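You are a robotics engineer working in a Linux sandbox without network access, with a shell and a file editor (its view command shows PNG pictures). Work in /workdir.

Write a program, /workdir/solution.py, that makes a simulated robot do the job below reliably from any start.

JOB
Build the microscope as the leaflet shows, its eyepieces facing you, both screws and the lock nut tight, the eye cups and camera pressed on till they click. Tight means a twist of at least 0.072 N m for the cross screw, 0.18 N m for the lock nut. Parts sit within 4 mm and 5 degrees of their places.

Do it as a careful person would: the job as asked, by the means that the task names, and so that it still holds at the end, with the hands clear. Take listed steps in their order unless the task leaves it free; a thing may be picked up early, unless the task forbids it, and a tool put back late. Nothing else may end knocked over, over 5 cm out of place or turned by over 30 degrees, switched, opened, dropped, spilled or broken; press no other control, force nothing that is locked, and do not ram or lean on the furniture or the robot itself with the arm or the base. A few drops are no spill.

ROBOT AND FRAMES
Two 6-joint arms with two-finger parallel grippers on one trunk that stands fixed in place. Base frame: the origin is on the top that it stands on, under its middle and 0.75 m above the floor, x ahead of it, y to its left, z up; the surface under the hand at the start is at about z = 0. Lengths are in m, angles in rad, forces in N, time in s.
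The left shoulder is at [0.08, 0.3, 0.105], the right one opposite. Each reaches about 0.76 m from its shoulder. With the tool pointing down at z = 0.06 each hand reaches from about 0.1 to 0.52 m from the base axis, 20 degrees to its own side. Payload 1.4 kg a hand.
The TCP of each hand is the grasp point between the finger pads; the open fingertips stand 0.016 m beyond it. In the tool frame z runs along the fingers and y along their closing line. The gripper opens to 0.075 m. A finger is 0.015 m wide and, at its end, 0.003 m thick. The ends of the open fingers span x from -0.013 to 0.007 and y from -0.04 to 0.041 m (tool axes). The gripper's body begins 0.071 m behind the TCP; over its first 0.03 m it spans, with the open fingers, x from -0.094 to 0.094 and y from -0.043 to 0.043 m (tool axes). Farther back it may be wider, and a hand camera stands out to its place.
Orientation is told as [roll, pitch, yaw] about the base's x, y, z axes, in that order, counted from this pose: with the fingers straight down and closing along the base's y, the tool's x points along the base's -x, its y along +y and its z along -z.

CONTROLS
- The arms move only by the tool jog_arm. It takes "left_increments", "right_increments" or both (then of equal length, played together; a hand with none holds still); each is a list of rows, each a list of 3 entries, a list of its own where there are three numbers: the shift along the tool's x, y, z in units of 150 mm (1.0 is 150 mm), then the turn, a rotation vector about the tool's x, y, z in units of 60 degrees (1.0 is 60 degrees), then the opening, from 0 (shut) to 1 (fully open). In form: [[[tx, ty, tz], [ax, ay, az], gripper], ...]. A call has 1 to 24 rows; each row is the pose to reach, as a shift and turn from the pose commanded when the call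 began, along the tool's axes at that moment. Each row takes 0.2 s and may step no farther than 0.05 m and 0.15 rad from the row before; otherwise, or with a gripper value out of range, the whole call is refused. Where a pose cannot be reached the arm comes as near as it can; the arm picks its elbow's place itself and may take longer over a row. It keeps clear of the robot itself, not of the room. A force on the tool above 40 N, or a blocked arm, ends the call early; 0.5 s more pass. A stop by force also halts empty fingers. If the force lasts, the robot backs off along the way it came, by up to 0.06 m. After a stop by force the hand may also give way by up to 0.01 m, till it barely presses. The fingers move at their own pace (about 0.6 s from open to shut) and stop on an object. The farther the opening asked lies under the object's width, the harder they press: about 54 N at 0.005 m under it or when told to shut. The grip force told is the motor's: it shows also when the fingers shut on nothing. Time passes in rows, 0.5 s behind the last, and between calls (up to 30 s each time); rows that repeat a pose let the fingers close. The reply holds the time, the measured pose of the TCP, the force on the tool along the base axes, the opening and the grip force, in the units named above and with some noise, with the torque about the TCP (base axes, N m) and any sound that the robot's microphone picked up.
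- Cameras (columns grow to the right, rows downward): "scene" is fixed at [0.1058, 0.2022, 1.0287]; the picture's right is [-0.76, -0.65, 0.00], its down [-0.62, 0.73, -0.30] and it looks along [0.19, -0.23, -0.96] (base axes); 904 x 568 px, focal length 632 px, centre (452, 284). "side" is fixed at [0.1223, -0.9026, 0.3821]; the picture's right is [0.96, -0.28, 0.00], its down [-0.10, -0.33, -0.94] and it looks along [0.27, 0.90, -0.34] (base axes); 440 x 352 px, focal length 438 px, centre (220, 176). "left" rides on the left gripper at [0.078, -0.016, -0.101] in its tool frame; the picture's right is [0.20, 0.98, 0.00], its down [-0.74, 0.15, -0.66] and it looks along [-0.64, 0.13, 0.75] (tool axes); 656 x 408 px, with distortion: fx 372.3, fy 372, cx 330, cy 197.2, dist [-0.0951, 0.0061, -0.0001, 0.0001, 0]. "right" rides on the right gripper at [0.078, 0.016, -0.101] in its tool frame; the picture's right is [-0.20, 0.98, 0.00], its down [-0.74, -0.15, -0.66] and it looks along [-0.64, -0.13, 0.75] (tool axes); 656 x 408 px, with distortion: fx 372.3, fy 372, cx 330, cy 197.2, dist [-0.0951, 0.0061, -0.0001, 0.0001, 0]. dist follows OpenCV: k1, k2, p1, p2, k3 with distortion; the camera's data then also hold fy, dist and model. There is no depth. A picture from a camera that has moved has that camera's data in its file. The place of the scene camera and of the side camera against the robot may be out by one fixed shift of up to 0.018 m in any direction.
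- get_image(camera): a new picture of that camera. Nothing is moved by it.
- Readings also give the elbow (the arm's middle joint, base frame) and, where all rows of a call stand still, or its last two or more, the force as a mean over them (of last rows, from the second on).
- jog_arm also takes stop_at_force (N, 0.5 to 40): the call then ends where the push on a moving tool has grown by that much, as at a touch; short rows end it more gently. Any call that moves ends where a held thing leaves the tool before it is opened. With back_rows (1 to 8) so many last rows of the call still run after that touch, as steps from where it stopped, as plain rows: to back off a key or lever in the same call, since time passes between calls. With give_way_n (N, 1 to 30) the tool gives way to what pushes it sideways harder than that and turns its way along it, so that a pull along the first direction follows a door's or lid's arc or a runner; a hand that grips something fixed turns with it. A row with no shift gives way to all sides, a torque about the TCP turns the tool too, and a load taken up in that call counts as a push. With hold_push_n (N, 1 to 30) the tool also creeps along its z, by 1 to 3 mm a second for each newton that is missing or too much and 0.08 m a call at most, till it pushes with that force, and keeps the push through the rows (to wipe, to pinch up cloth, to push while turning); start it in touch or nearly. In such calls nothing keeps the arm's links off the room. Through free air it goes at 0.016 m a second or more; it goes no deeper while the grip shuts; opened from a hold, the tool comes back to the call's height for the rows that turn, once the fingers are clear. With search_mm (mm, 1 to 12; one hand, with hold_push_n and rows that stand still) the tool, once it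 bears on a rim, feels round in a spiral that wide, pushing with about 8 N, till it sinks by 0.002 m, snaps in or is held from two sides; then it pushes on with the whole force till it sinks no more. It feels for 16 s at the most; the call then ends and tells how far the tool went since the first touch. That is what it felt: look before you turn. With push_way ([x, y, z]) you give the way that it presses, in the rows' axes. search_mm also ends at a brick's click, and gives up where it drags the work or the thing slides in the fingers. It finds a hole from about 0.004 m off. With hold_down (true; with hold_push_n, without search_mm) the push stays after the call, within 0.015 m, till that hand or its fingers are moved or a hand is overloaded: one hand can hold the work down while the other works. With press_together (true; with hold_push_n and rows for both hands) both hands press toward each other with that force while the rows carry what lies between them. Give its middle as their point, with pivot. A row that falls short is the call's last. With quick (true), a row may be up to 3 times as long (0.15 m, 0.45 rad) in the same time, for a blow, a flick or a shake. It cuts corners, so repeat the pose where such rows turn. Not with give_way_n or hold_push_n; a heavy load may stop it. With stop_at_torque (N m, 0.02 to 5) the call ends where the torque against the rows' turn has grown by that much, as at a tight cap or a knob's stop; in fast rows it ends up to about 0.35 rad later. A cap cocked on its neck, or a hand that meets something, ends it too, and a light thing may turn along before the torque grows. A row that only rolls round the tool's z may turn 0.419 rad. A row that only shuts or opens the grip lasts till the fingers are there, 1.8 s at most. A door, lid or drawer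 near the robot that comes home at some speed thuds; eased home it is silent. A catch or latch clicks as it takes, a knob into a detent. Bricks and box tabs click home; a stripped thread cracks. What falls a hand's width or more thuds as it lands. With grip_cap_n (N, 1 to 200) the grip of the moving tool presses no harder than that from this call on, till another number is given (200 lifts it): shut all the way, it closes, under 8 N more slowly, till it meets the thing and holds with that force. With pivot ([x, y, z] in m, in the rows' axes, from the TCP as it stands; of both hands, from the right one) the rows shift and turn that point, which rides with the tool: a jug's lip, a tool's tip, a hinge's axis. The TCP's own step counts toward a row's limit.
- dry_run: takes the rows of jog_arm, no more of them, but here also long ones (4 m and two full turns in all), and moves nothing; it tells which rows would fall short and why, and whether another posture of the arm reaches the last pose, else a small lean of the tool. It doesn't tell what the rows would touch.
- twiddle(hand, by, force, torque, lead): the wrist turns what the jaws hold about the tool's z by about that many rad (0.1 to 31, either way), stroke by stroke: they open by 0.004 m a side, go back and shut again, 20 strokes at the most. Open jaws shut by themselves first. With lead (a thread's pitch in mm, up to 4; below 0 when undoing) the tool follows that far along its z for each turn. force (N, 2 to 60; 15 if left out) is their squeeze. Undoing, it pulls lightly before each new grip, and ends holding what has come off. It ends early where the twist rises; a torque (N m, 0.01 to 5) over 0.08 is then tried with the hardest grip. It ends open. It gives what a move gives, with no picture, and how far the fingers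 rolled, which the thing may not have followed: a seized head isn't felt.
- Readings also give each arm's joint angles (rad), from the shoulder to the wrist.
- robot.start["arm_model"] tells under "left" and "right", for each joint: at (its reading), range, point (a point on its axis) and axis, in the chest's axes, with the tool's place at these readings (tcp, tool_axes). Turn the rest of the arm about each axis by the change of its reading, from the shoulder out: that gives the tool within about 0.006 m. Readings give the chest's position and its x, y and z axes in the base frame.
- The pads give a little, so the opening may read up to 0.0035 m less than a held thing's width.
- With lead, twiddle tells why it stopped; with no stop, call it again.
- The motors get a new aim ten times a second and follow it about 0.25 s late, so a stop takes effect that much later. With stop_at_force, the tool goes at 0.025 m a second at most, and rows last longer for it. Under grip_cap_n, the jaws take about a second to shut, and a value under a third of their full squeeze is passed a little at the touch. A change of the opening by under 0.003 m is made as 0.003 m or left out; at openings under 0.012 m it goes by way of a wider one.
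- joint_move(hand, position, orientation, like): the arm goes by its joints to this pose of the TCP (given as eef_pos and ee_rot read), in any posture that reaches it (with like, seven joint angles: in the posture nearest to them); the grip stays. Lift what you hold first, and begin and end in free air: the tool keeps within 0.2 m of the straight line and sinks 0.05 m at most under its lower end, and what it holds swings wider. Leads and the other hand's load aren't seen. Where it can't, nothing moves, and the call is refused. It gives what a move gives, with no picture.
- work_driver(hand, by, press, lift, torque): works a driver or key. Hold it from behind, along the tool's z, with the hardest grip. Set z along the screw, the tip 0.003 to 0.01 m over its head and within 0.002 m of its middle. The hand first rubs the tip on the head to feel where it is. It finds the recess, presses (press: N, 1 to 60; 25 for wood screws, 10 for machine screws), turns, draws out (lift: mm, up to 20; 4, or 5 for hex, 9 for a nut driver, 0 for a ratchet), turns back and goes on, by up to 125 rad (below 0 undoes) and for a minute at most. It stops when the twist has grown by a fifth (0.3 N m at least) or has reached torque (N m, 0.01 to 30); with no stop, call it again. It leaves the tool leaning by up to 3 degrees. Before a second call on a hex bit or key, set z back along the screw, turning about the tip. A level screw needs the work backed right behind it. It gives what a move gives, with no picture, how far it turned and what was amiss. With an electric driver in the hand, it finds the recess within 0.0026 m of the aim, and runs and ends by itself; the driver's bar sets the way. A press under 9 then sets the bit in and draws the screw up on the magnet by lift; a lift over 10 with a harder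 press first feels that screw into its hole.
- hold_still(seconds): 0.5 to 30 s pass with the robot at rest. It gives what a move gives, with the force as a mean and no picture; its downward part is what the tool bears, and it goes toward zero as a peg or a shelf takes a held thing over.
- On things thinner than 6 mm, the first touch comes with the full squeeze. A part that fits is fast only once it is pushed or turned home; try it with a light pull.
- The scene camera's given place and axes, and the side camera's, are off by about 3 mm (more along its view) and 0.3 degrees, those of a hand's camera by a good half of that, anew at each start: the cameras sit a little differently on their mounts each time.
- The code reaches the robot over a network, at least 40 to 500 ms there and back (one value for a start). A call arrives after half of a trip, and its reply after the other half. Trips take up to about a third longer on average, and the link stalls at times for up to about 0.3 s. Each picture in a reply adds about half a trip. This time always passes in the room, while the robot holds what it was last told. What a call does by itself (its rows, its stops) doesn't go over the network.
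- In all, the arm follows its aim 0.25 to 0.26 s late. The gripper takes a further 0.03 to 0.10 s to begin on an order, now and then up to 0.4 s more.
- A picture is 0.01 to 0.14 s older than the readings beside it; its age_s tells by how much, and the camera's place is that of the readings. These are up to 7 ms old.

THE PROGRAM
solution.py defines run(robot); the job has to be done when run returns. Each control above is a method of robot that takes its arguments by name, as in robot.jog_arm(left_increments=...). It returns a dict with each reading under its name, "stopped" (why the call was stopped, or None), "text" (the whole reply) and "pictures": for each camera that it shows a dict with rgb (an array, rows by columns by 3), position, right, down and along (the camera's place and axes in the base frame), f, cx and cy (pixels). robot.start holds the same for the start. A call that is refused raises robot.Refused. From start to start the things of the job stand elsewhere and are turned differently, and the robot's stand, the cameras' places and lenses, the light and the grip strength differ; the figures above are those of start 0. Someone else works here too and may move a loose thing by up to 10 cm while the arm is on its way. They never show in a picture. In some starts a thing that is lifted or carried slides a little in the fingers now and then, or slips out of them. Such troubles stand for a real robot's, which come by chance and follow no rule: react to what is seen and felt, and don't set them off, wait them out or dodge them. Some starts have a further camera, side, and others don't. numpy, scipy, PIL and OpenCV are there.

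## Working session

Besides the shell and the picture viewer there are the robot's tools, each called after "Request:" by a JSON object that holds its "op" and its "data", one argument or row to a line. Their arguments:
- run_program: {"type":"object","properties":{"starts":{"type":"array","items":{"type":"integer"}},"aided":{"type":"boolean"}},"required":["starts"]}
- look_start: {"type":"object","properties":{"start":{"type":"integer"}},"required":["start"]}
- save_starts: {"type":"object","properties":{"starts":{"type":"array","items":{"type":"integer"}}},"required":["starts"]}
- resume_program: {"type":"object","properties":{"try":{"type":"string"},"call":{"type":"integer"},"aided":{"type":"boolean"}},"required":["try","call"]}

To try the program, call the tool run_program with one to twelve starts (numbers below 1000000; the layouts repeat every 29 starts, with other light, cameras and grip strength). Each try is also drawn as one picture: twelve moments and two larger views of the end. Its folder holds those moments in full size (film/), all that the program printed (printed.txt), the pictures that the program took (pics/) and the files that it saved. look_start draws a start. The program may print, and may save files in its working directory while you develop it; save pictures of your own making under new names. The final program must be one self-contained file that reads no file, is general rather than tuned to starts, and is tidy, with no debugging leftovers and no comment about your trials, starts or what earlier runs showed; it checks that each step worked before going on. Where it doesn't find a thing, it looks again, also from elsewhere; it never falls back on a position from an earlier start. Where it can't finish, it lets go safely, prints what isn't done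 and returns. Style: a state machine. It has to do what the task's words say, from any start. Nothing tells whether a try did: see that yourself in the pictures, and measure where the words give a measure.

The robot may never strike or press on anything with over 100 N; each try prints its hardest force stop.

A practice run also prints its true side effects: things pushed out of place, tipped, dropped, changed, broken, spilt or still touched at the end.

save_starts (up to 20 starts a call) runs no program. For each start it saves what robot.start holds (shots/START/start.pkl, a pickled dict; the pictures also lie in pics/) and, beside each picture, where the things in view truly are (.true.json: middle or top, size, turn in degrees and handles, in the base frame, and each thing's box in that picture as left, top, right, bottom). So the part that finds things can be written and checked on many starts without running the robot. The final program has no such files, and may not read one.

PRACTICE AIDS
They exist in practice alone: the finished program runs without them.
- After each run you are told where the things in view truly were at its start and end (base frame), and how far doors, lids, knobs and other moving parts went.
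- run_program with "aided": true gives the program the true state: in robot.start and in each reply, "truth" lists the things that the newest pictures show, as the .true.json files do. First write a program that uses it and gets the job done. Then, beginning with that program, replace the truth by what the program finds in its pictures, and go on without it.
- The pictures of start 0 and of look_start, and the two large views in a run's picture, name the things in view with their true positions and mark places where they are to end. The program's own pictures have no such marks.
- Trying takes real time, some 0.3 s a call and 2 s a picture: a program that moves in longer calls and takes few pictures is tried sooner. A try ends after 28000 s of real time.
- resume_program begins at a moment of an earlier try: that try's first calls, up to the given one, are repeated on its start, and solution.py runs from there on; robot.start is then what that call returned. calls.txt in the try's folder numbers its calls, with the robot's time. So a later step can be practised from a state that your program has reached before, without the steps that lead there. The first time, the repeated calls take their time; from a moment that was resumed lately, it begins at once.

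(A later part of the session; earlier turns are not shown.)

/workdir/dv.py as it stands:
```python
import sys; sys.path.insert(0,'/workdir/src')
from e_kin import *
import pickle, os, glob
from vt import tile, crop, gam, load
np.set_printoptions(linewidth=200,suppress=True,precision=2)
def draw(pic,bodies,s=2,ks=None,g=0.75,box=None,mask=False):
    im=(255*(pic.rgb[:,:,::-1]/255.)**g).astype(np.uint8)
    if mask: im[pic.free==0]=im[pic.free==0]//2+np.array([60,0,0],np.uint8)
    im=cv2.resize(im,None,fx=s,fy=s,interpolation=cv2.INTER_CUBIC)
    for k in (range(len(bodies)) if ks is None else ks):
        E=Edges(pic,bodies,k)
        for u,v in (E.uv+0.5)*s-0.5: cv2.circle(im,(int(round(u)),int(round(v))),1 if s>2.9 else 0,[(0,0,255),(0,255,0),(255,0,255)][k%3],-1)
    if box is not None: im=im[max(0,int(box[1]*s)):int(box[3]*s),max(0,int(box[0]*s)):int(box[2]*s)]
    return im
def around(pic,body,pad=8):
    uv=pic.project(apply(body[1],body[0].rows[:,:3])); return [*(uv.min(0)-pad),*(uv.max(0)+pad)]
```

```bash
cd /workdir; cat src/k_hands.py src/l_fit.py dev.py exp2.py rs.sh lg.sh
```

```text
from j_arm import *
# ---------------------------------------------------------------------------------------------
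# Looking, picking and putting.


class Lost(Trouble):
    """A thing is not where it was believed to be."""


POSTURES = [rz(heading * DEG) @ ry(-lean * DEG) @ DOWN @ rz(roll * DEG)
            for heading in range(0, 360, 20) for lean in (0, 15, 30, 45) for roll in (0, 45, -45, 90, -90, 135, -135, 180)
            if lean or not roll]
LOOKOUTS = np.array([(0.5, 0.3), (0.2, 0.3), (0.18, 0.1), (0.45, 0.1), (0.47, -0.12), (0.17, -0.1), (0.18, -0.29), (0.48, -0.3)])


class Hands:
    def __init__(self, robot):
        self.robot, self.world = robot, World(robot.start)
        self.arms = {hand: Arm(robot, self.world, hand) for hand in HANDS}

    def look(self, camera, steady=None):
        data = self.robot.get_image(camera=camera)["pictures"][camera]
        if camera in self.arms:
            self.arms[camera].read_picture(data)
        return self.world.follow(self.world.view(data, camera), steady)

    def park(self, hand):
        arm = self.arms[hand]
        if np.abs(arm.tool.q - PARK[hand]).max() > 0.1:
            arm.travel(PARK[hand], FULL, self.world.unknown_height())

    def use(self, hand):
        self.park(OTHER[hand])
        return self.arms[hand]

    def viewpoint(self, hand, point, distances, wish, floor=0.0):
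        """Joints at which the hand's camera looks at a point. wish gives a cost for the line of sight."""
        tool, options = self.world.tools[hand], []
        space = Space(self.world, hand, [(t.shape, t.T) for t in self.world.known()], True, floor)
        ray = MOUNT[hand][:3, :3] @ unit(np.array([0, -0.18, 1]))
        for k, distance in enumerate(distances):
            for R in POSTURES:
                T = pose(point) @ R @ pose(-MOUNT[hand][:3, 3] - ray * distance)
                q = tool.rough_joints(T) if T[2, 3] > floor + 0.03 else None
                if joint_room(q) > 0.1:
                    options.append((wish(R[:3, :3] @ ray) + 0.15 * norm(q - tool.q) + 0.2 * k, len(options), q))
        return next((q for _, _, q in sorted(options)[:150] if min(space.gaps(q, FULL)) > 0.02), None)

    def search(self, camera, fallen=False):
        search = Search(self.world, self.look(camera))
        search.run(fallen)
        return search.strangers

    def search_at(self, point, distance, slant=(0, 0), fallen=False):
        """Searches round a point of the table with a hand's camera. Gives the places of what it can't name."""
        floor, sight = self.world.unknown_height(), unit(np.r_[slant, -1.0])
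        for hand in HANDS if point[1] < 0.08 else HANDS[::-1]:
            q = self.viewpoint(hand, np.r_[point[:2], 0], distance + np.arange(4) * 0.05, lambda ray: angle_between(ray, sight), floor)
            if q is not None:
                self.use(hand).travel(q, FULL, floor)
                return self.search(hand, fallen)
        return []

    def survey(self):
        """Looks over the whole table."""
        for camera in ("scene", *HANDS):
            search = Search(self.world, self.world.follow(self.world.view(self.robot.start["pictures"][camera], camera)))
            search.run()
        for hand, arm in self.arms.items():
            arm.play(joint_rows(hand, arm.tool.q, arm.tool.q - (0, 0.4, 0, 0, 0, 0)))
            self.park(hand)
        self.search("scene")
        self.find([self.world.base], np.array([0.35, -0.3]))
        for point in self.lookouts():
            self.search_at(point, 0.3)
        self.find(self.world.things[:-3], self.world.base.T[:2, 3])

    def lookouts(self):
        base = self.world.base
        return np.clip(LOOKOUTS + (0, base.T[1, 3] if base.known else -0.25), -0.75, 0.6)

    def find(self, things, near):
        """Searches round a place, then wherever something unnamed lies, from new sides till the things are found."""
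        for distance, slant in ((0.26, (0, 0)), (0.2, (0.5, -0.4)), (0.24, (0.3, 0.7))):
            if all(thing.known for thing in things):
                return
            strangers, seen = self.search_at(near, distance, slant, True), [near]
            if not all(thing.known for thing in things):
                for hand in HANDS:
                    self.park(hand)
                strangers += self.search("scene", True)
            while not all(thing.known for thing in things):
                places = [(norm(p[:2] - near) + cost, p[:2]) for group, cost in ((strangers, 0), (self.lookouts(), 0.3)) for p in group
                          if min(norm(p[:2] - other) for other in seen) > 0.07 and p[0] < 0.7]
                if not places:
                    break
                seen.append(min(places, key=lambda place: place[0])[1])
                strangers += self.search_at(seen[-1], distance, slant, True)

    def pick(self, thing, stance):
        arm = self.use(stance.hand)
        grip, planned = stance.grip.T, stance.T
        thing.relabel(min((thing.T @ turn for turn in thing.kind.turns), key=lambda T: norm(T - planned)))

        def goal(back):
            return pose(stance.way * back) @ thing.T @ grip

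        arm.travel(arm.joints_for(goal(APPROACH)), stance.opening)
        for back in (APPROACH, 14 * MM):
            if back < APPROACH:
                arm.settle(goal(APPROACH), 2 * MM)
                arm.glide([goal(back)])
            if not self.look(arm.hand).shows(thing):
                arm.glide([goal(APPROACH)])
                raise Lost("the %s is not seen in its place" % thing.kind.name)
            if np.linalg.norm(apply(thing.T, thing.kind.skin) - apply(planned, thing.kind.skin), axis=1).max() > 8 * MM:
                arm.glide([goal(APPROACH)])
                raise Trouble("the %s has moved" % thing.kind.name)
        arm.settle(goal(14 * MM), 1 * MM)
        arm.glide([goal(0)], 5 * MM)
        arm.settle(goal(0), 0.7 * MM)
        width = arm.grip(0, thing.kind.squeeze)
        note("grip", thing.kind.name, width, twist(inv(goal(0)) @ arm.tool.T))
        if abs(width - stance.grip.width + 1.5 * MM) > 3.5 * MM:
            arm.grip(stance.opening)
            arm.glide([goal(APPROACH)])
            raise Lost("the fingers missed the %s" % thing.kind.name)
        self.clasp(arm, thing, grip)
        arm.glide([pose(UP * HOVER) @ arm.tool.T], 5 * MM)

    def clasp(self, arm, thing, grip):
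        """Takes in that the closing fingers have centred the thing and squared it to themselves."""
        thing.attach(arm.tool)
        A = adjoint(inv(thing.local))
        thing.loosen(A @ spread(np.array([0.3, 3, 0.3]) * MM, np.array([2, 0.5, 2])) @ A.T)
        axes = np.eye(6)[[1, 3, 5]]
        arm.tool.measure(thing, axes @ twist(thing.local @ grip), np.diag([0.3 * MM, 0.5 * DEG, 0.5 * DEG]) ** 2, axes)
        arm.tool.load = thing.kind.mass

    def release(self, arm, stance, parent):
        thing = arm.held
        thing.attach(parent)
        arm.tool.load = 0.0
        arm.grip(stance.opening)
        return thing

    def withdraw(self, arm, stance):
        T = arm.tool.T
        arm.glide([pose(stance.way * 8 * MM) @ T], 4 * MM)
        arm.glide([pose(stance.way * APPROACH) @ T])

    def put(self, stance):
        """Sets the held thing down on the table."""
        arm = self.arms[stance.hand]
        thing = arm.held

        def goal(height):
            return pose(UP * height) @ stance.T @ inv(thing.local)

        arm.travel(arm.joints_for(goal(HOVER)))
        self.look(arm.hand)
        arm.settle(goal(HOVER), 2 * MM)
        arm.glide([goal(4 * MM), goal(-1.5 * MM)], 4 * MM)
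        note("put", thing.kind.name, twist(inv(stance.T) @ thing.T))
        self.release(arm, stance, None)
        thing.put(shift(*(thing.T - stance.T)[:2, 3], 0) @ stance.T, 1.5 * MM, 2 if thing.kind.folds else 0.1)
        self.withdraw(arm, stance)
        self.look(arm.hand)
from k_hands import *
# ---------------------------------------------------------------------------------------------
# Fitting a held part into or over its seat.


class Fitting:
    def __init__(self, hands, step, carrier, stance):
        self.hands, self.step, self.carrier, self.stance = hands, step, carrier, stance
        self.arm = hands.arms[stance.hand]
        self.thing = self.arm.held
        self.seat = step.seat @ min(step.kind.turns, key=lambda turn: norm(carrier.T @ step.seat @ turn - stance.T))

    @property
    def axis(self):
        return (self.carrier.T @ self.seat)[:3, 2]

    def goal(self, height):
        return self.carrier.T @ self.seat @ shift(0, 0, height) @ inv(self.thing.local)

    def offset(self):
        return twist(inv(self.carrier.T @ self.seat) @ self.thing.T)

    def look(self, near=True):
        """Near its seat, a part's shadow may be taken for it."""
        if not self.hands.look(self.arm.hand, self.thing if near else None).shows(self.thing):
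            note("held thing not seen")

    def look_in_touch(self):
        """The wrist bends under a load, and the part may slide in the fingers."""
        tool = self.arm.tool
        tool.loosen(40 * tool.wobble())
        self.thing.loosen(loosely(self.thing.shape, 0.4 * MM, 0.7))
        self.look()
        tool.loosen(40 * tool.wobble())

    def hover(self):
        arm, depth = self.arm, self.step.depth
        arm.travel(arm.joints_for(self.goal(depth + HOVER)))
        self.look(False)
        arm.settle(self.goal(depth + HOVER), 2 * MM, self.thing.local[:3, 3], self.axis)
        arm.glide([self.goal(depth + 4 * MM)], 5 * MM)
        self.look()
        arm.settle(self.goal(depth + 3 * MM), 0.35 * MM, self.thing.local[:3, 3], self.axis)
        note("hover", self.offset(), np.sqrt(np.diag(self.thing.doubt(self.carrier))), arm.force)

    def feel(self, push, width):
        arm = self.arm
        arm.play([arm.aim] * 2, hold_push_n=push, search_mm=width, push_way=(arm.aim[:3, :3].T @ -self.axis).tolist())
        arm.aim, arm.lead = arm.told, np.zeros(6)

    def sunk(self):
        self.look_in_touch()
        note("seen", self.offset() - [0, 0, self.step.depth, 0, 0, 0], self.arm.force)
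        return self.step.depth - self.offset()[2]

    def enter(self):
        arm, step = self.arm, self.step
        way = min(step.depth - step.short, 5 * MM)
        arm.glide([self.goal(step.depth - way - 2 * MM)], 1.5 * MM)
        note("probe", self.offset() - [0, 0, step.depth, 0, 0, 0], arm.force)
        if self.sunk() < 0.55 * way:
            self.feel(6, 4)
            if self.sunk() < 0.55 * way:
                raise Trouble("the %s does not go in" % step.name)

    def slide(self):
        arm, step = self.arm, self.step
        while self.offset()[2] > step.short + 0.02:
            height = self.offset()[2]
            arm.glide([self.goal(max(height - 0.04, step.short + 0.01))], 6 * MM)
            self.look_in_touch()
            note("slid", self.offset(), arm.force)
            if self.offset()[2] > height - 5 * MM:
                raise Trouble("the %s jams" % step.name)
        arm.glide([self.goal(step.short - 2 * MM)], 3 * MM)
        note("home", self.offset(), arm.force)

    def let_go(self):
        self.hands.release(self.arm, self.stance, self.carrier)
        self.thing.reset(self.carrier, self.seat @ shift(0, 0, self.step.short * (self.step.finish == "screw")), loosely(self.thing.shape, 1.5 * MM, 2))
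        self.hands.withdraw(self.arm, self.stance)
        view = self.hands.look(self.arm.hand)
        note("result", view.shows(self.thing), twist(inv(self.seat) @ self.thing.local))
# dev harness: call counting, checkpoints, overlays, truth
import sys,os,pickle,json,time,io
sys.path[:0]=['/workdir','/workdir/src']
import importlib
MODS=sorted(f[:-3] for f in os.listdir('/workdir/src') if f.endswith('.py'))
top=importlib.import_module(MODS[-1]); globals().update({k:v for k,v in vars(top).items() if not k.startswith('__')})
import dv
from t6 import KN,truth_pose,things_of,LEAF,desc
def fmt(x):
    if isinstance(x,np.ndarray):
        if x.shape==(6,): return '[%s|%s]'%(' '.join('%.1f'%(v*1e3) for v in x[:3]),' '.join('%.1f'%(v/DEG) for v in x[3:]))
        return '['+' '.join('%.3g'%v for v in x.ravel())+']'
    return '%.4g'%x if isinstance(x,float) else str(x)
class Rob:
    def __init__(s,robot): s.r,s.n,s.start,s.Refused,s.t,s.truth=robot,0,robot.start,robot.Refused,0,None; s.log=open('log.txt','w')
    def __getattr__(s,k):
        def f(**kw):
            s.n+=1; r=getattr(s.r,k)(**kw); s.t=r.get('time_s',s.t)
            if 'truth' in r: s.truth=things_of(r['truth'])
            ex=[l for l in r.get('text','').split('\n') if not l.startswith(('time_s','left_','right_','chest','stops so far')) and 'joints allow' not in l and k!='get_image']
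            if ex: s.note('   !',' / '.join(ex)[:400])
            return r
        return f
    def note(s,*a): print(s.n,*map(fmt,a),file=s.log,flush=True)
R=[None]
def _note(*a): R[0].note(*a) if R[0] else print(*map(fmt,a))
for m in MODS:
    if hasattr(sys.modules[m],'note'): sys.modules[m].note=_note
note=_note
NAMED={}
for k,v in list(globals().items()):
    if isinstance(v,Kind):
        NAMED[k]=v; NAMED[k+'.s']=v.shape
        for i,g in enumerate(v.grips): NAMED[f'{k}.g{i}']=g
for i,st in enumerate(STEPS): NAMED[f'st{i}']=st
IDS={id(v):k for k,v in NAMED.items()}
class Pk(pickle.Pickler):
    def persistent_id(s,o): return 'robot' if isinstance(o,Rob) else IDS.get(id(o))
class Up(pickle.Unpickler):
    def persistent_load(s,k): return R[0] if k=='robot' else NAMED[k]
def save(obj,tag):
    os.makedirs('ck',exist_ok=True); Pk(open(f'ck/{R[0].n}.pkl','wb')).dump(obj); note('== checkpoint',tag,'t=%.0f'%R[0].t)
def restore(path):
    if R[0] is not None: R[0].n=int(os.path.basename(path)[:-4])
    return Up(open(path,'rb')).load()
import zlib
_view,_follow=World.view,World.follow
def view(w,data,name):
    if R[0] is not None:
        f=io.BytesIO(); d=dict(data); d['rgb']=cv2.imencode('.png',np.asarray(d['rgb']))[1]; Pk(f).dump((w,d,name)); os.makedirs('o',exist_ok=True)
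        open(f'o/{R[0].n or name}.z','wb').write(zlib.compress(f.getvalue(),1))
    return _view(w,data,name)
def brief(v): return ' '.join(f'{t.kind.name.split()[-1][:5]}:{v.amount[t]:.0f}/{q:.2f}' for t,q in v.quality.items())
def follow(w,v,*a,**k):
    _follow(w,v,*a,**k)
    if R[0] is not None: note('  look',brief(v))
    return v
World.view,World.follow=view,follow
def rundir(r):
    import glob; r=str(r); return glob.glob(f'/workdir/runs/{int(r.split("_")[0]):03d}_start{r.split("_")[1] if "_" in r else "*"}')[0]
def replay(r,n):
    w,d,name=Up(io.BytesIO(zlib.decompress(open(f'{rundir(r)}/o/{n}.z','rb').read()))).load(); d['rgb']=cv2.imdecode(d['rgb'],1)
    return w,d,name
def start(robot):
    R[0]=Rob(robot); return R[0]
def from_truth(w,truth):
    for t in truth:
        k=KN.get(t['name'])
        if k is None: continue
        T=truth_pose(t,k)
        if any(x.kind is k and norm(apply(x.T,k.shape.centre)-apply(T,k.shape.centre))<0.012 for x in w.known()): continue
        x=next((x for x in w.things if x.kind is k and not x.known),None)
        if x: x.put(T,1.5*MM,1.5 if k.folds or k is SCREW else .1)
Tool.slack=0.0
import sys; sys.path.insert(0,'/workdir')
from dev import *
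import traceback
def fetch(H,step,carrier):
    w=H.world
    for attempt in range(6):
        things=[t for t in w.things if t.kind is step.kind and t.parent is None]
        thing=max(things,key=lambda t:t.known)
        if not thing.known: H.find([thing],thing.T[:2,3])
        P=Planner(w,thing); F=P.fittings('right',carrier.T@step.seat,step,P.grips)
        note('fittings',len(F),*[desc(f) for f in F[:3]])
        if attempt<3: F=[f for f in F if f.cost+f.grip.cost<F[0].cost+F[0].grip.cost+.6]
        picks=P.picks('right',thing.T,[f.grip for f in F],6)
        try:
            if picks:
                cost={f.grip:f for f in F}; p=min(picks,key=lambda p:p.cost+p.grip.cost+cost[p.grip].cost)
                note('pick',desc(p),'fit',desc(cost[p.grip])); H.pick(thing,p); return cost[p.grip]
            for hand in HANDS:
                picks=P.picks(hand,thing.T,P.grips,6)
                plan=picks and P.transfer(picks,P.spots((thing.T[:3,3]+w.base.T[:3,3])/2),[f.grip for f in F])
                if plan: break
            note('transfer',hand,desc(plan[0]),desc(plan[1]),plan[1].T[:2,3])
            H.pick(thing,plan[0]); H.put(plan[1])
        except Lost as e: note('lost',e); thing.known=False
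        except Trouble as e: note('trouble',e)
def main(robot,resume,body):
    rob=start(robot)
    World.refused=[]
    try: body(rob,*(restore(f'/workdir/runs/{resume[0]}/ck/{resume[1]}.pkl') if resume else ()))
    except Exception: note(traceback.format_exc())
def steps(upto,turn=True):
    def body(rob,H=None,built=None,st=None):
        if H is None:
            H=Hands(rob); H.survey(); built={'base':H.world.base}; save((H,built,None),'surveyed')
        w=H.world
        for step in STEPS[len(built)-1:upto]:
            note('=====',step.name); carrier=built[step.carrier]; arm=H.arms['right']
            if not isinstance(st,Thing):
                if not arm.held: st=fetch(H,step,carrier); save((H,built,st),'held')
                F=Fitting(H,step,carrier,st); F.hover(); F.enter(); F.slide()
                if step.finish=='click': F.click()
                F.let_go(); st=F.thing
                if step.finish=='screw': save((H,built,st),'started')
            if step.finish=='screw':
                if not turn: return
                Turning(H,step,carrier,st).run()
            built[step.name]=st; st=None; save((H,built,None),'done')
    return body
#!/bin/sh
# rs.sh TRY CALL ARGS: write a solution.py that resumes the step runner
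if [ "$1" = - ]; then R=None; else R="('$1',$2)"; fi
printf "import sys; sys.path.insert(0,'/workdir')\nfrom exp2 import *\ndef run(robot): main(robot,$R,steps($3))\n" > /workdir/solution.py
#!/bin/sh
# lg.sh RUN [width]: the log without look lines
grep -v -e '  look' -e '   patch' -e '   review' /workdir/runs/$(printf %03d $1)_start${3:-*}/log.txt | cut -c1-${2:-260}
```

```bash
cd /workdir; cat src/h_find.py; cat t6.py | head -60; cat ov.py
```

```text
from g_world import *
# ---------------------------------------------------------------------------------------------
# Finding things in a picture: patches that aren't table are compared with each kind's looks.

# For each colour, the least and most brightness and paleness of a top, then of a wall.
# Both are reckoned against the table: paleness 0 is its hue, 1 is grey, and more is bluish.
LOOKS = {WHITE: (-0.4, 9, 0.5, 1.6, -1.0, 9, -0.2, 1.6), BLACK: (-9, -0.25, 0.0, 1.75, -9, -0.45, -0.5, 1.75),
         GREY: (-0.8, 0.25, 0.4, 1.7, -9, 0.0, -0.3, 1.7), STEEL: (-0.8, 9, 0.35, 1.7, -1.1, 9, -0.4, 1.7),
         BLUE: (-9, 9, 1.75, 99, -9, 9, 1.3, 99), LENS: (-9, 9, 1.0, 99, -9, 9, 0.5, 99),
         RED: (-9, 9, -99, 99, -9, 9, -99, 99), YELLOW: (-0.6, 9, -99, 0.5, -9, 9, -99, 0.5),
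         PAPER: (-1.5, 9, 0.3, 9, -1.5, 9, 0.3, 9), PINE: (-0.5, 9, -0.9, 0.35, -1.2, 9, -0.9, 0.35)}
AROUND = 2 * WOOD


class Search:
    """What a view shows besides the known things."""

    def __init__(self, world, view):
        self.world, self.view, self.picture = world, view, view.picture
        self.back = inv(view.camera.T)
        self.bodies = [(shape, self.back @ T) for shape, T in ROBOT]
        self.explain()
        self.maps, self.strangers = self.classify(), []

    def explain(self, but=None):
        """Masks out the robot and the known things."""
        self.open = self.picture.free.copy()
        self.others = [(t.shape, self.back @ t.T) for t in self.view.amount if t.known and t is not but] + self.bodies
        for shape, T in self.others:
            for solid in shape.solids:
                self.picture.cover(apply(T, solid.corners), 6 if shape is LEAFLET.shape else 3, self.open)

    def on_table(self, uv, z=0.0):
        T = inv(self.back)
        rays = self.picture.rays(uv) @ T[:3, :3].T
        return T[:3, 3] + rays * ((z - T[2, 3]) / np.minimum(rays[:, 2:], -1e-3))

    def classify(self):
        """For each colour and side, a map of how much each pixel speaks for it; None with no table in view."""
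        g = np.log(self.picture.image + 10)
        light, red, yellow = g.mean(-1), g[..., 0] - g[..., 1], g[..., 1] - g[..., 2]
        uv = np.argwhere(self.open[::4, ::4])[:, ::-1] * 4
        x, y, _ = self.on_table(uv).T
        u, v = uv[(x > -0.03) & (x < 0.6) & (y > -0.7) & (y < 0.6)].T
        warm = (red[v, u] > 0.08) & (red[v, u] < 0.42) & (yellow[v, u] > 0.22) & (yellow[v, u] < 0.55)
        if warm.sum() < 300:
            return None
        u, v = u[warm], v[warm]
        red, yellow = red - np.median(red[v, u]), yellow - np.median(yellow[v, u])
        pale = -(0.18 * red + 0.25 * yellow) / 0.095
        hue = (np.abs(pale) < 0.35) & (red < 0.15)
        share = (hue & (light > np.median(light[v, u]) - 0.7)).astype(np.float32)
        light = light - (cv2.blur(light * share, (101, 101)) + 0.02 * np.median(light[v, u])) / (cv2.blur(share, (101, 101)) + 0.02)
        self.wood = hue & (light > -0.6)
        uv = np.argwhere(cv2.erode((self.wood & self.open)[::2, ::2], np.ones((3, 3), np.uint8)))[:, ::-1] * 2
        x, y, _ = self.on_table(uv).T
        uv = np.vstack([uv[(x > -0.08) & (x < 0.72) & (np.abs(y) < 0.86)], np.c_[u, v][:3]])
        self.top = cv2.fillConvexPoly(np.zeros_like(self.open), cv2.convexHull(uv.astype(np.int32)), 1)
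        maps = np.zeros((2 * len(ALBEDO), *light.shape), np.float32)
        maps[AROUND] = np.where(self.wood, 1, -1)
        for colour, limits in LOOKS.items():
            for side, (dark, bright, least, most) in enumerate((limits[:4], limits[4:])):
                fits = (light > dark) & (light < bright) & (pale > least) & (pale < most) & ((red > 0.2) == (colour == RED))
                maps[2 * colour + side] = np.where(fits, np.where(self.wood, 0.3, 1), -1)
        return maps

    def pattern(self, shape, T, count):
        """Points over a body as the camera sees it and on the table round it, with the map for each."""
        uv = self.picture.project(apply(self.back @ T, shape.rows[:, :3]))
        low, high = np.clip([uv.min(0), uv.max(0)], -60, np.array(self.open.shape[::-1]) + 60)
        step = max(math.sqrt(np.prod(high - low) / count), 1.0)
        rim = math.ceil(2.0 / step) + 1
        us, vs = (np.arange(a - (rim + 1) * step, b + (rim + 2) * step, step) for a, b in zip(low, high))
        uv = grid(us, vs, 0)[:, :2]
        rays = self.picture.rays(uv)
        depth, what = cast([(shape, self.back @ T)], rays)
        inside = (what[:, 0] == 0).reshape(len(vs), len(us)).astype(np.uint8)
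        near, far = (cv2.dilate(inside, np.ones((2 * k + 1,) * 2, np.uint8)).ravel() > 0 for k in (rim - 1, rim))
        around, inside = self.on_table(uv[far & ~near]), inside.ravel() > 0
        around = around[around[:, 0] < 0.67]
        points = np.vstack([apply(inv(self.back), rays[inside] * depth[inside, None]), around])
        return points, np.r_[2 * what[inside, 3] + (what[inside, 2] > 0), np.full(len(around), AROUND)].astype(int)

    def likeness(self, shape, T, shifts=np.zeros((1, 3)), count=900):
        """How well the colours in and round a body agree with the picture, under each shift."""
        points, labels = self.pattern(shape, T, count)
        uv = self.picture.project(apply(self.back, points + shifts[:, None]))
        u, v = np.moveaxis(np.clip(np.round(uv).astype(int), 0, np.array(self.open.shape[::-1]) - 1), -1, 0)
        votes, least = self.maps[labels, v, u] * self.open[v, u], 0.3 if shape is LEAFLET.shape else 0.75
        inner, outer = (votes[:, part].sum(1) / np.maximum(self.open[v, u][:, part].sum(1), least * part.sum() + 1)
                        for part in (labels != AROUND, labels == AROUND))
        return 0.6 * inner + 0.4 * outer

    def guess(self, kind, middle, reach, rests, yaws):
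        """The pose near a point at which the colours agree best, and how well."""
        steps = np.linspace(-reach, reach, 11)
        shifts, best = grid(steps, steps, 0.0), (-1.0, None)
        for rest in rests:
            lying = rest[2, 2] < 0.9
            for yaw in yaws or np.arange(0, 360 // (1 if lying else kind.folds or 360), 15):
                T = rz(yaw * DEG) @ rest
                T = shift(*(middle - apply(T, kind.shape.centre))[:2], 0) @ T
                scores = self.likeness(kind.shape, T, shifts, 150)
                best = max(best, (scores.max(), pose(shifts[scores.argmax()]) @ T), key=lambda b: b[0])
        return best

    def patches(self):
        """The middle, width and mean votes of each patch that is neither table nor known, the largest first."""
        strange = cv2.morphologyEx((self.open & ~self.wood).astype(np.uint8), cv2.MORPH_CLOSE, np.ones((3, 3), np.uint8))
        found = []
        for neck in (1, 5, 11):
            mask = cv2.morphologyEx(strange & self.top, cv2.MORPH_OPEN, cv2.getStructuringElement(cv2.MORPH_ELLIPSE, (neck, neck)))
            count, labels, stats, middles = cv2.connectedComponentsWithStats(mask)
            for k in sorted(range(1, count), key=lambda k: -stats[k, 4]):
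                x, y, w, h, area = stats[k]
                place = self.on_table(middles[k][None])[0]
                scale = apply(self.back, place)[2] / self.picture.f[0]
                own = labels[y:y + h, x:x + w] == k
                if (area > 5 * neck ** 2 and 0 < scale < 3 * MM and self.world.may_hold(place)
                        and self.open[y:y + h, x:x + w][own].mean() > 0.7):
                    found.append((middles[k], math.sqrt(area), scale, (self.maps[:, y:y + h, x:x + w][:, own] > 0).mean(1)))
        return found

    def confirm(self, kind, T, metres, degrees):
        """Fits a guess to the edges. Gives its worth and pose."""
        if not (kind.folds or T[2, 2] < 0.9):
            degrees = 0.1
        A = adjoint(inv(T) @ self.view.camera.T)
        prior = on_table(T, metres, degrees) + A @ self.view.camera.doubt() @ A.T
        fit = Fit(self.picture, [(kind.shape, self.back @ T)] + self.others, prior)
        if fit.amount < 5 or fit.solve().quality < SEEN:
            return 0.0, T
        T = inv(self.back) @ fit.T
        return fit.quality + self.likeness(kind.shape, T)[0], T

    def best_turn(self, kind, T, worth):
        """The best of a pose and of those turned from it that may be taken for it."""
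        middle = apply(T, kind.shape.centre)
        turns = [(180,), (-20, 20, 70, 90, 110)][kind.folds == 2] if kind.folds or T[2, 2] < 0.9 else ()
        return max([(worth, T)] + [self.confirm(kind, about(middle, rz(a * DEG)) @ T, 2 * MM, 6) for a in turns], key=lambda f: f[0])

    def adopt(self, thing, T):
        """Takes a thing to be at rest at about T, and lets this view place it."""
        rest = min(thing.kind.rests, key=lambda rest: norm(rest[2] - T[2]))
        level = turn_onto(T[:3, :3] @ rest[2, :3], UP) @ pose(R=T[:3, :3])
        middle = apply(T, thing.shape.centre)
        eye = self.view.camera.T[:3, 3]
        height = apply(rest, thing.shape.centre)[2]
        middle = eye + (middle - eye) * (height - eye[2]) / (middle[2] - eye[2])
        thing.put(pose(middle) @ level @ pose(-thing.shape.centre), 0.03, 20)
        camera = self.view.camera
        error = twist(inv(inv(camera.T) @ thing.T) @ self.back @ T)
        thing.measure(camera, error, loosely(thing.shape, 0.004 * norm(middle - eye), 2))
        self.world.observe(self.view, thing)
        thing.grain = self.grain(thing)
        self.explain()

    def grain(self, thing):
        return norm(apply(self.back @ thing.T, thing.shape.centre)) / self.picture.f[0]

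    def review(self, thing):
        """Checks a loose thing that isn't seen where it should be, or is seen finer than before."""
        self.explain(thing)
        uv = self.picture.project(apply(self.back @ thing.T, thing.kind.skin))
        if (self.picture.sample(self.open, uv, cv2.INTER_NEAREST) > 0).mean() > 0.7:
            worth = self.view.quality[thing] + self.likeness(thing.shape, thing.T)[0]
            best, T = self.best_turn(thing.kind, thing.T, worth + 0.05)
            note("   review", thing.kind.name, worth, best)
            if best < 1.1:
                thing.known = False
            elif best > worth + 0.05:
                self.adopt(thing, T)
            thing.grain = min(thing.grain, self.grain(thing))
        self.explain()

    def run(self, fallen=False):
        """Looks for the things that aren't known. With fallen, also for such as lie on their sides."""
        if self.maps is None:
            return
        for thing in list(self.view.quality):
            if thing.loose and (self.view.lacks(thing) and self.grain(thing) < 2 * thing.grain or self.grain(thing) < 0.7 * thing.grain):
                self.review(thing)
        for thing in self.world.things[-2:]:
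            if not thing.known:
                guesses = [self.guess(LEAFLET, (0.6, y, 0), 0.06, LEAFLET.rests, (-8, 0, 8)) for y in np.arange(-0.6, 0.7, 0.12)]
                score, T = max(guesses, key=lambda g: g[0])
                worth, T = self.confirm(LEAFLET, T, 8 * MM, 3) if score > 0.5 else (0, T)
                note("   leaflet", score, worth, T[:2, 3], yaw_of(T) / DEG)
                if worth < 1.2:
                    break
                self.adopt(thing, T)
        tried, patches = [], self.patches()
        while patches:
            middle, width, scale, votes = patches.pop(0)
            if all(norm(np.r_[middle, 2 * width] - other) > 0.25 * width for other in tried):
                tried.append(np.r_[middle, 2 * width])
                if self.identify(middle, width * scale, scale, votes, fallen):
                    patches = self.patches()
        self.strangers = [self.on_table(middle[None])[0] for middle, width, scale, _ in self.patches() if 5 * MM < width * scale < 0.1]
        self.chart()

    def identify(self, middle, size, scale, votes, fallen):
        """Tells whether a patch is one of the things that aren't known."""
        wanted, guesses = {t.kind: t for t in self.world.things[:-2] if not t.known}, []
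        for kind in wanted:
            if (kind.sizes[0] < size < kind.sizes[1] and kind.shape.radius > 10 * scale
                    and votes[kind.colours].max() > 0.25):
                rests = kind.rests if fallen else kind.rests[:1]
                place = self.on_table(middle[None], apply(rests[0], kind.shape.centre)[2] if kind is not COLUMN else 0.03)[0]
                reach = 0.4 * kind.shape.radius + 2 * MM
                guesses.append((*self.guess(kind, place, reach, rests, None), kind, reach))
        if BLOCK in wanted and size < 8 * MM and scale < 1.5 * MM and votes[2 * BLACK] > 0.25:
            x, y, _ = self.on_table(middle[None], BLOCK.shape.high[2])[0]
            poses = [shift(x, y, 0) @ rz(a * DEG) @ mm(18, 0, 0) for a in range(0, 360, 6)]
            T = min(poses, key=lambda T: self.picture.sample(self.picture.image, self.picture.project(apply(self.back @ T, [(0.018, 0, 0.011)]))).sum())
            guesses.append((1.0, T, BLOCK, 4 * MM))
        found = [(*self.confirm(kind, T, reach / 8 + MM, 6), kind)
                 for score, T, kind, reach in sorted(guesses, key=lambda g: -g[0])[:3] if score > 0.35]
        worth, T, kind = max(found, key=lambda f: f[0], default=(0, None, None))
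        if found:
            note("   patch", middle.round(), size * 1000, scale * 1000, *["%s %.2f" % (f[2].name, f[0]) for f in found])
        if worth > 1.0:
            worth, T = self.best_turn(kind, T, worth)
        if worth > 1.3:
            self.adopt(wanted[kind], T)
        return worth > 1.3

    def chart(self):
        table = self.world.table
        seen = apply(self.back, table.points)
        uv = self.picture.project(seen)
        near = (seen[:, 2] > 0.05) & (np.hypot(seen[:, 0], seen[:, 1]) < 1.3 * seen[:, 2])
        wood, taken = (near & (self.picture.sample(self.open & mask, uv, cv2.INTER_NEAREST) > 0) for mask in (self.wood, ~self.wood))
        table.mark(wood, taken, self.world.known())
# offline feasibility of the fittings in every layout
from dv import *
from i_plan import *
import json,time
KN={'microscope base':BASE,'stage disc':DISC,'stage clip':CLIP,'upright column':COLUMN,'long spacer':LONG,'ring lamp':LAMP,'short spacer':SHORT,'focus arm':FOCUS,'zoom barrel':BARREL,'binocular head':HEAD,'eyepiece':EYEPIECE,'camera tube':TUBE,'cross screw':SCREW,'lock nut':NUT,'eye cup':CUP,'camera':CAMERA}
LYING=mm(0,0,2.5)@ry(-83.5*DEG)
def truth_pose(t,kind):
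    sh=kind.shape; R=rz(t['yaw']*DEG)
    if kind is SCREW: return shift(*t['centre'][:2],0)@R@rz(math.pi)@mm(-9,0,0)@SCREW.rests[0]
    return shift(*t['centre'][:2],0)@R@shift(-sh.centre[0],-sh.centre[1],0)
def things_of(x): return x if isinstance(x,list) else x['things']
LEAF=Shape([Solid(WHITE,(0,320),box=(30,440),frame=mm(15,0,0)@ry(30*DEG))],30)
def world(s):
    st=pickle.load(open(f'shots/{s}/start.pkl','rb')); w=World(st)
    for t in things_of(json.load(open(f'shots/{s}/pics/000_scene.true.json'))):
        k=KN.get(t['name'])
        if k: next(x for x in w.things if x.kind is k and not x.known).put(truth_pose(t,k),1e-3,1)
    b=w.base.T; w.things[-1].put(shift(max(.525,b[0,3]+.125),b[1,3]-.02,0),5e-3,1)
    return w
def desc(s): 
    T=s.T@s.grip.T; return f"c{s.cost+s.grip.cost:.1f} l{s.grip.lean} w{s.grip.width*1e3:.0f} h{math.degrees(math.atan2(T[1,2],T[0,2])):.0f}{'^' if T[2,0]>0.05 else ''}"
if __name__=='__main__':
  for s in map(int,sys.argv[1:]):
    w=world(s); b=w.base.T
    if abs(yaw_of(b)/DEG+90)>30: w.base.put(shift(*b[:3,3])@rz(-90*DEG),1e-3,1)
    print('start',s,w.base.T[:2,3],yaw_of(w.base.T)/DEG)
    for t in w.things[1:]: t.known=False
    built={'base':w.base}
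    for step,t in zip(STEPS,w.things[1:]):
        t0=time.time(); P=Planner(w,t); seat=built[step.carrier].T@step.seat
        F=P.fittings('right',seat,step,P.grips)
        print(f'  {step.name:15s} {len(P.grips):3d} {len(F):3d} {time.time()-t0:.1f}s',' | '.join(desc(f) for f in F[:4]),' leans',sorted({f.grip.lean for f in F}))
        t.put(seat,1e-3,1); built[step.name]=t
# ov.py RUN n1 n2 ... [-r raw] [-b before] [-c x,y,w,h] [-s scale] [-k kindname]: tile overlays
from dev import *
from vt import tile,gam
a=sys.argv[1:]; c=None; s=1.0; kn=None
if '-c' in a: c=list(map(int,a[a.index('-c')+1].split(',')))
if '-s' in a: s=float(a[a.index('-s')+1])
if '-k' in a: kn=a[a.index('-k')+1]
ns=[x for i,x in enumerate(a[1:],1) if x.isdigit() and a[i-1] not in('-s',)]; ims=[]
for n in ns:
    w,d,name=replay(a[0],n); v=w.view(d,name)
    if '-b' not in a: w.follow(v); print(n,brief(v))
    back=inv(v.camera.T); vis=[t for t in w.known() if v.picture.may_show(apply(back@t.T,t.shape.centre),t.shape.radius)]
    bodies=[(t.shape,back@t.T) for t in vis]; S=max(s,2)
    im=dv.draw(v.picture,bodies,S,ks=[] if '-r' in a else range(len(vis)),g=0.7)
    if kn:
        t=min((t for t in vis if kn in t.kind.name),key=lambda t:norm(apply(back@t.T,t.shape.centre))); uv=v.picture.project(apply(back@t.T,t.shape.centre)); W,H_=(c or [0,0,160,160])[2:]
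        cc=[int(max(0,uv[0]-W/2)),int(max(0,uv[1]-H_/2)),W,H_]
    else: cc=c
    if cc: im=im[int(S*cc[1]):int(S*(cc[1]+cc[3])),int(S*cc[0]):int(S*(cc[0]+cc[2]))]
    im=cv2.resize(im,None,fx=s/S,fy=s/S,interpolation=cv2.INTER_AREA); cv2.putText(im,n,(3,14),0,.5,(255,255,255)); ims.append(im)
tile(ims,min(len(ims),max(1,1400//ims[0].shape[1])),'v/a.png')
```

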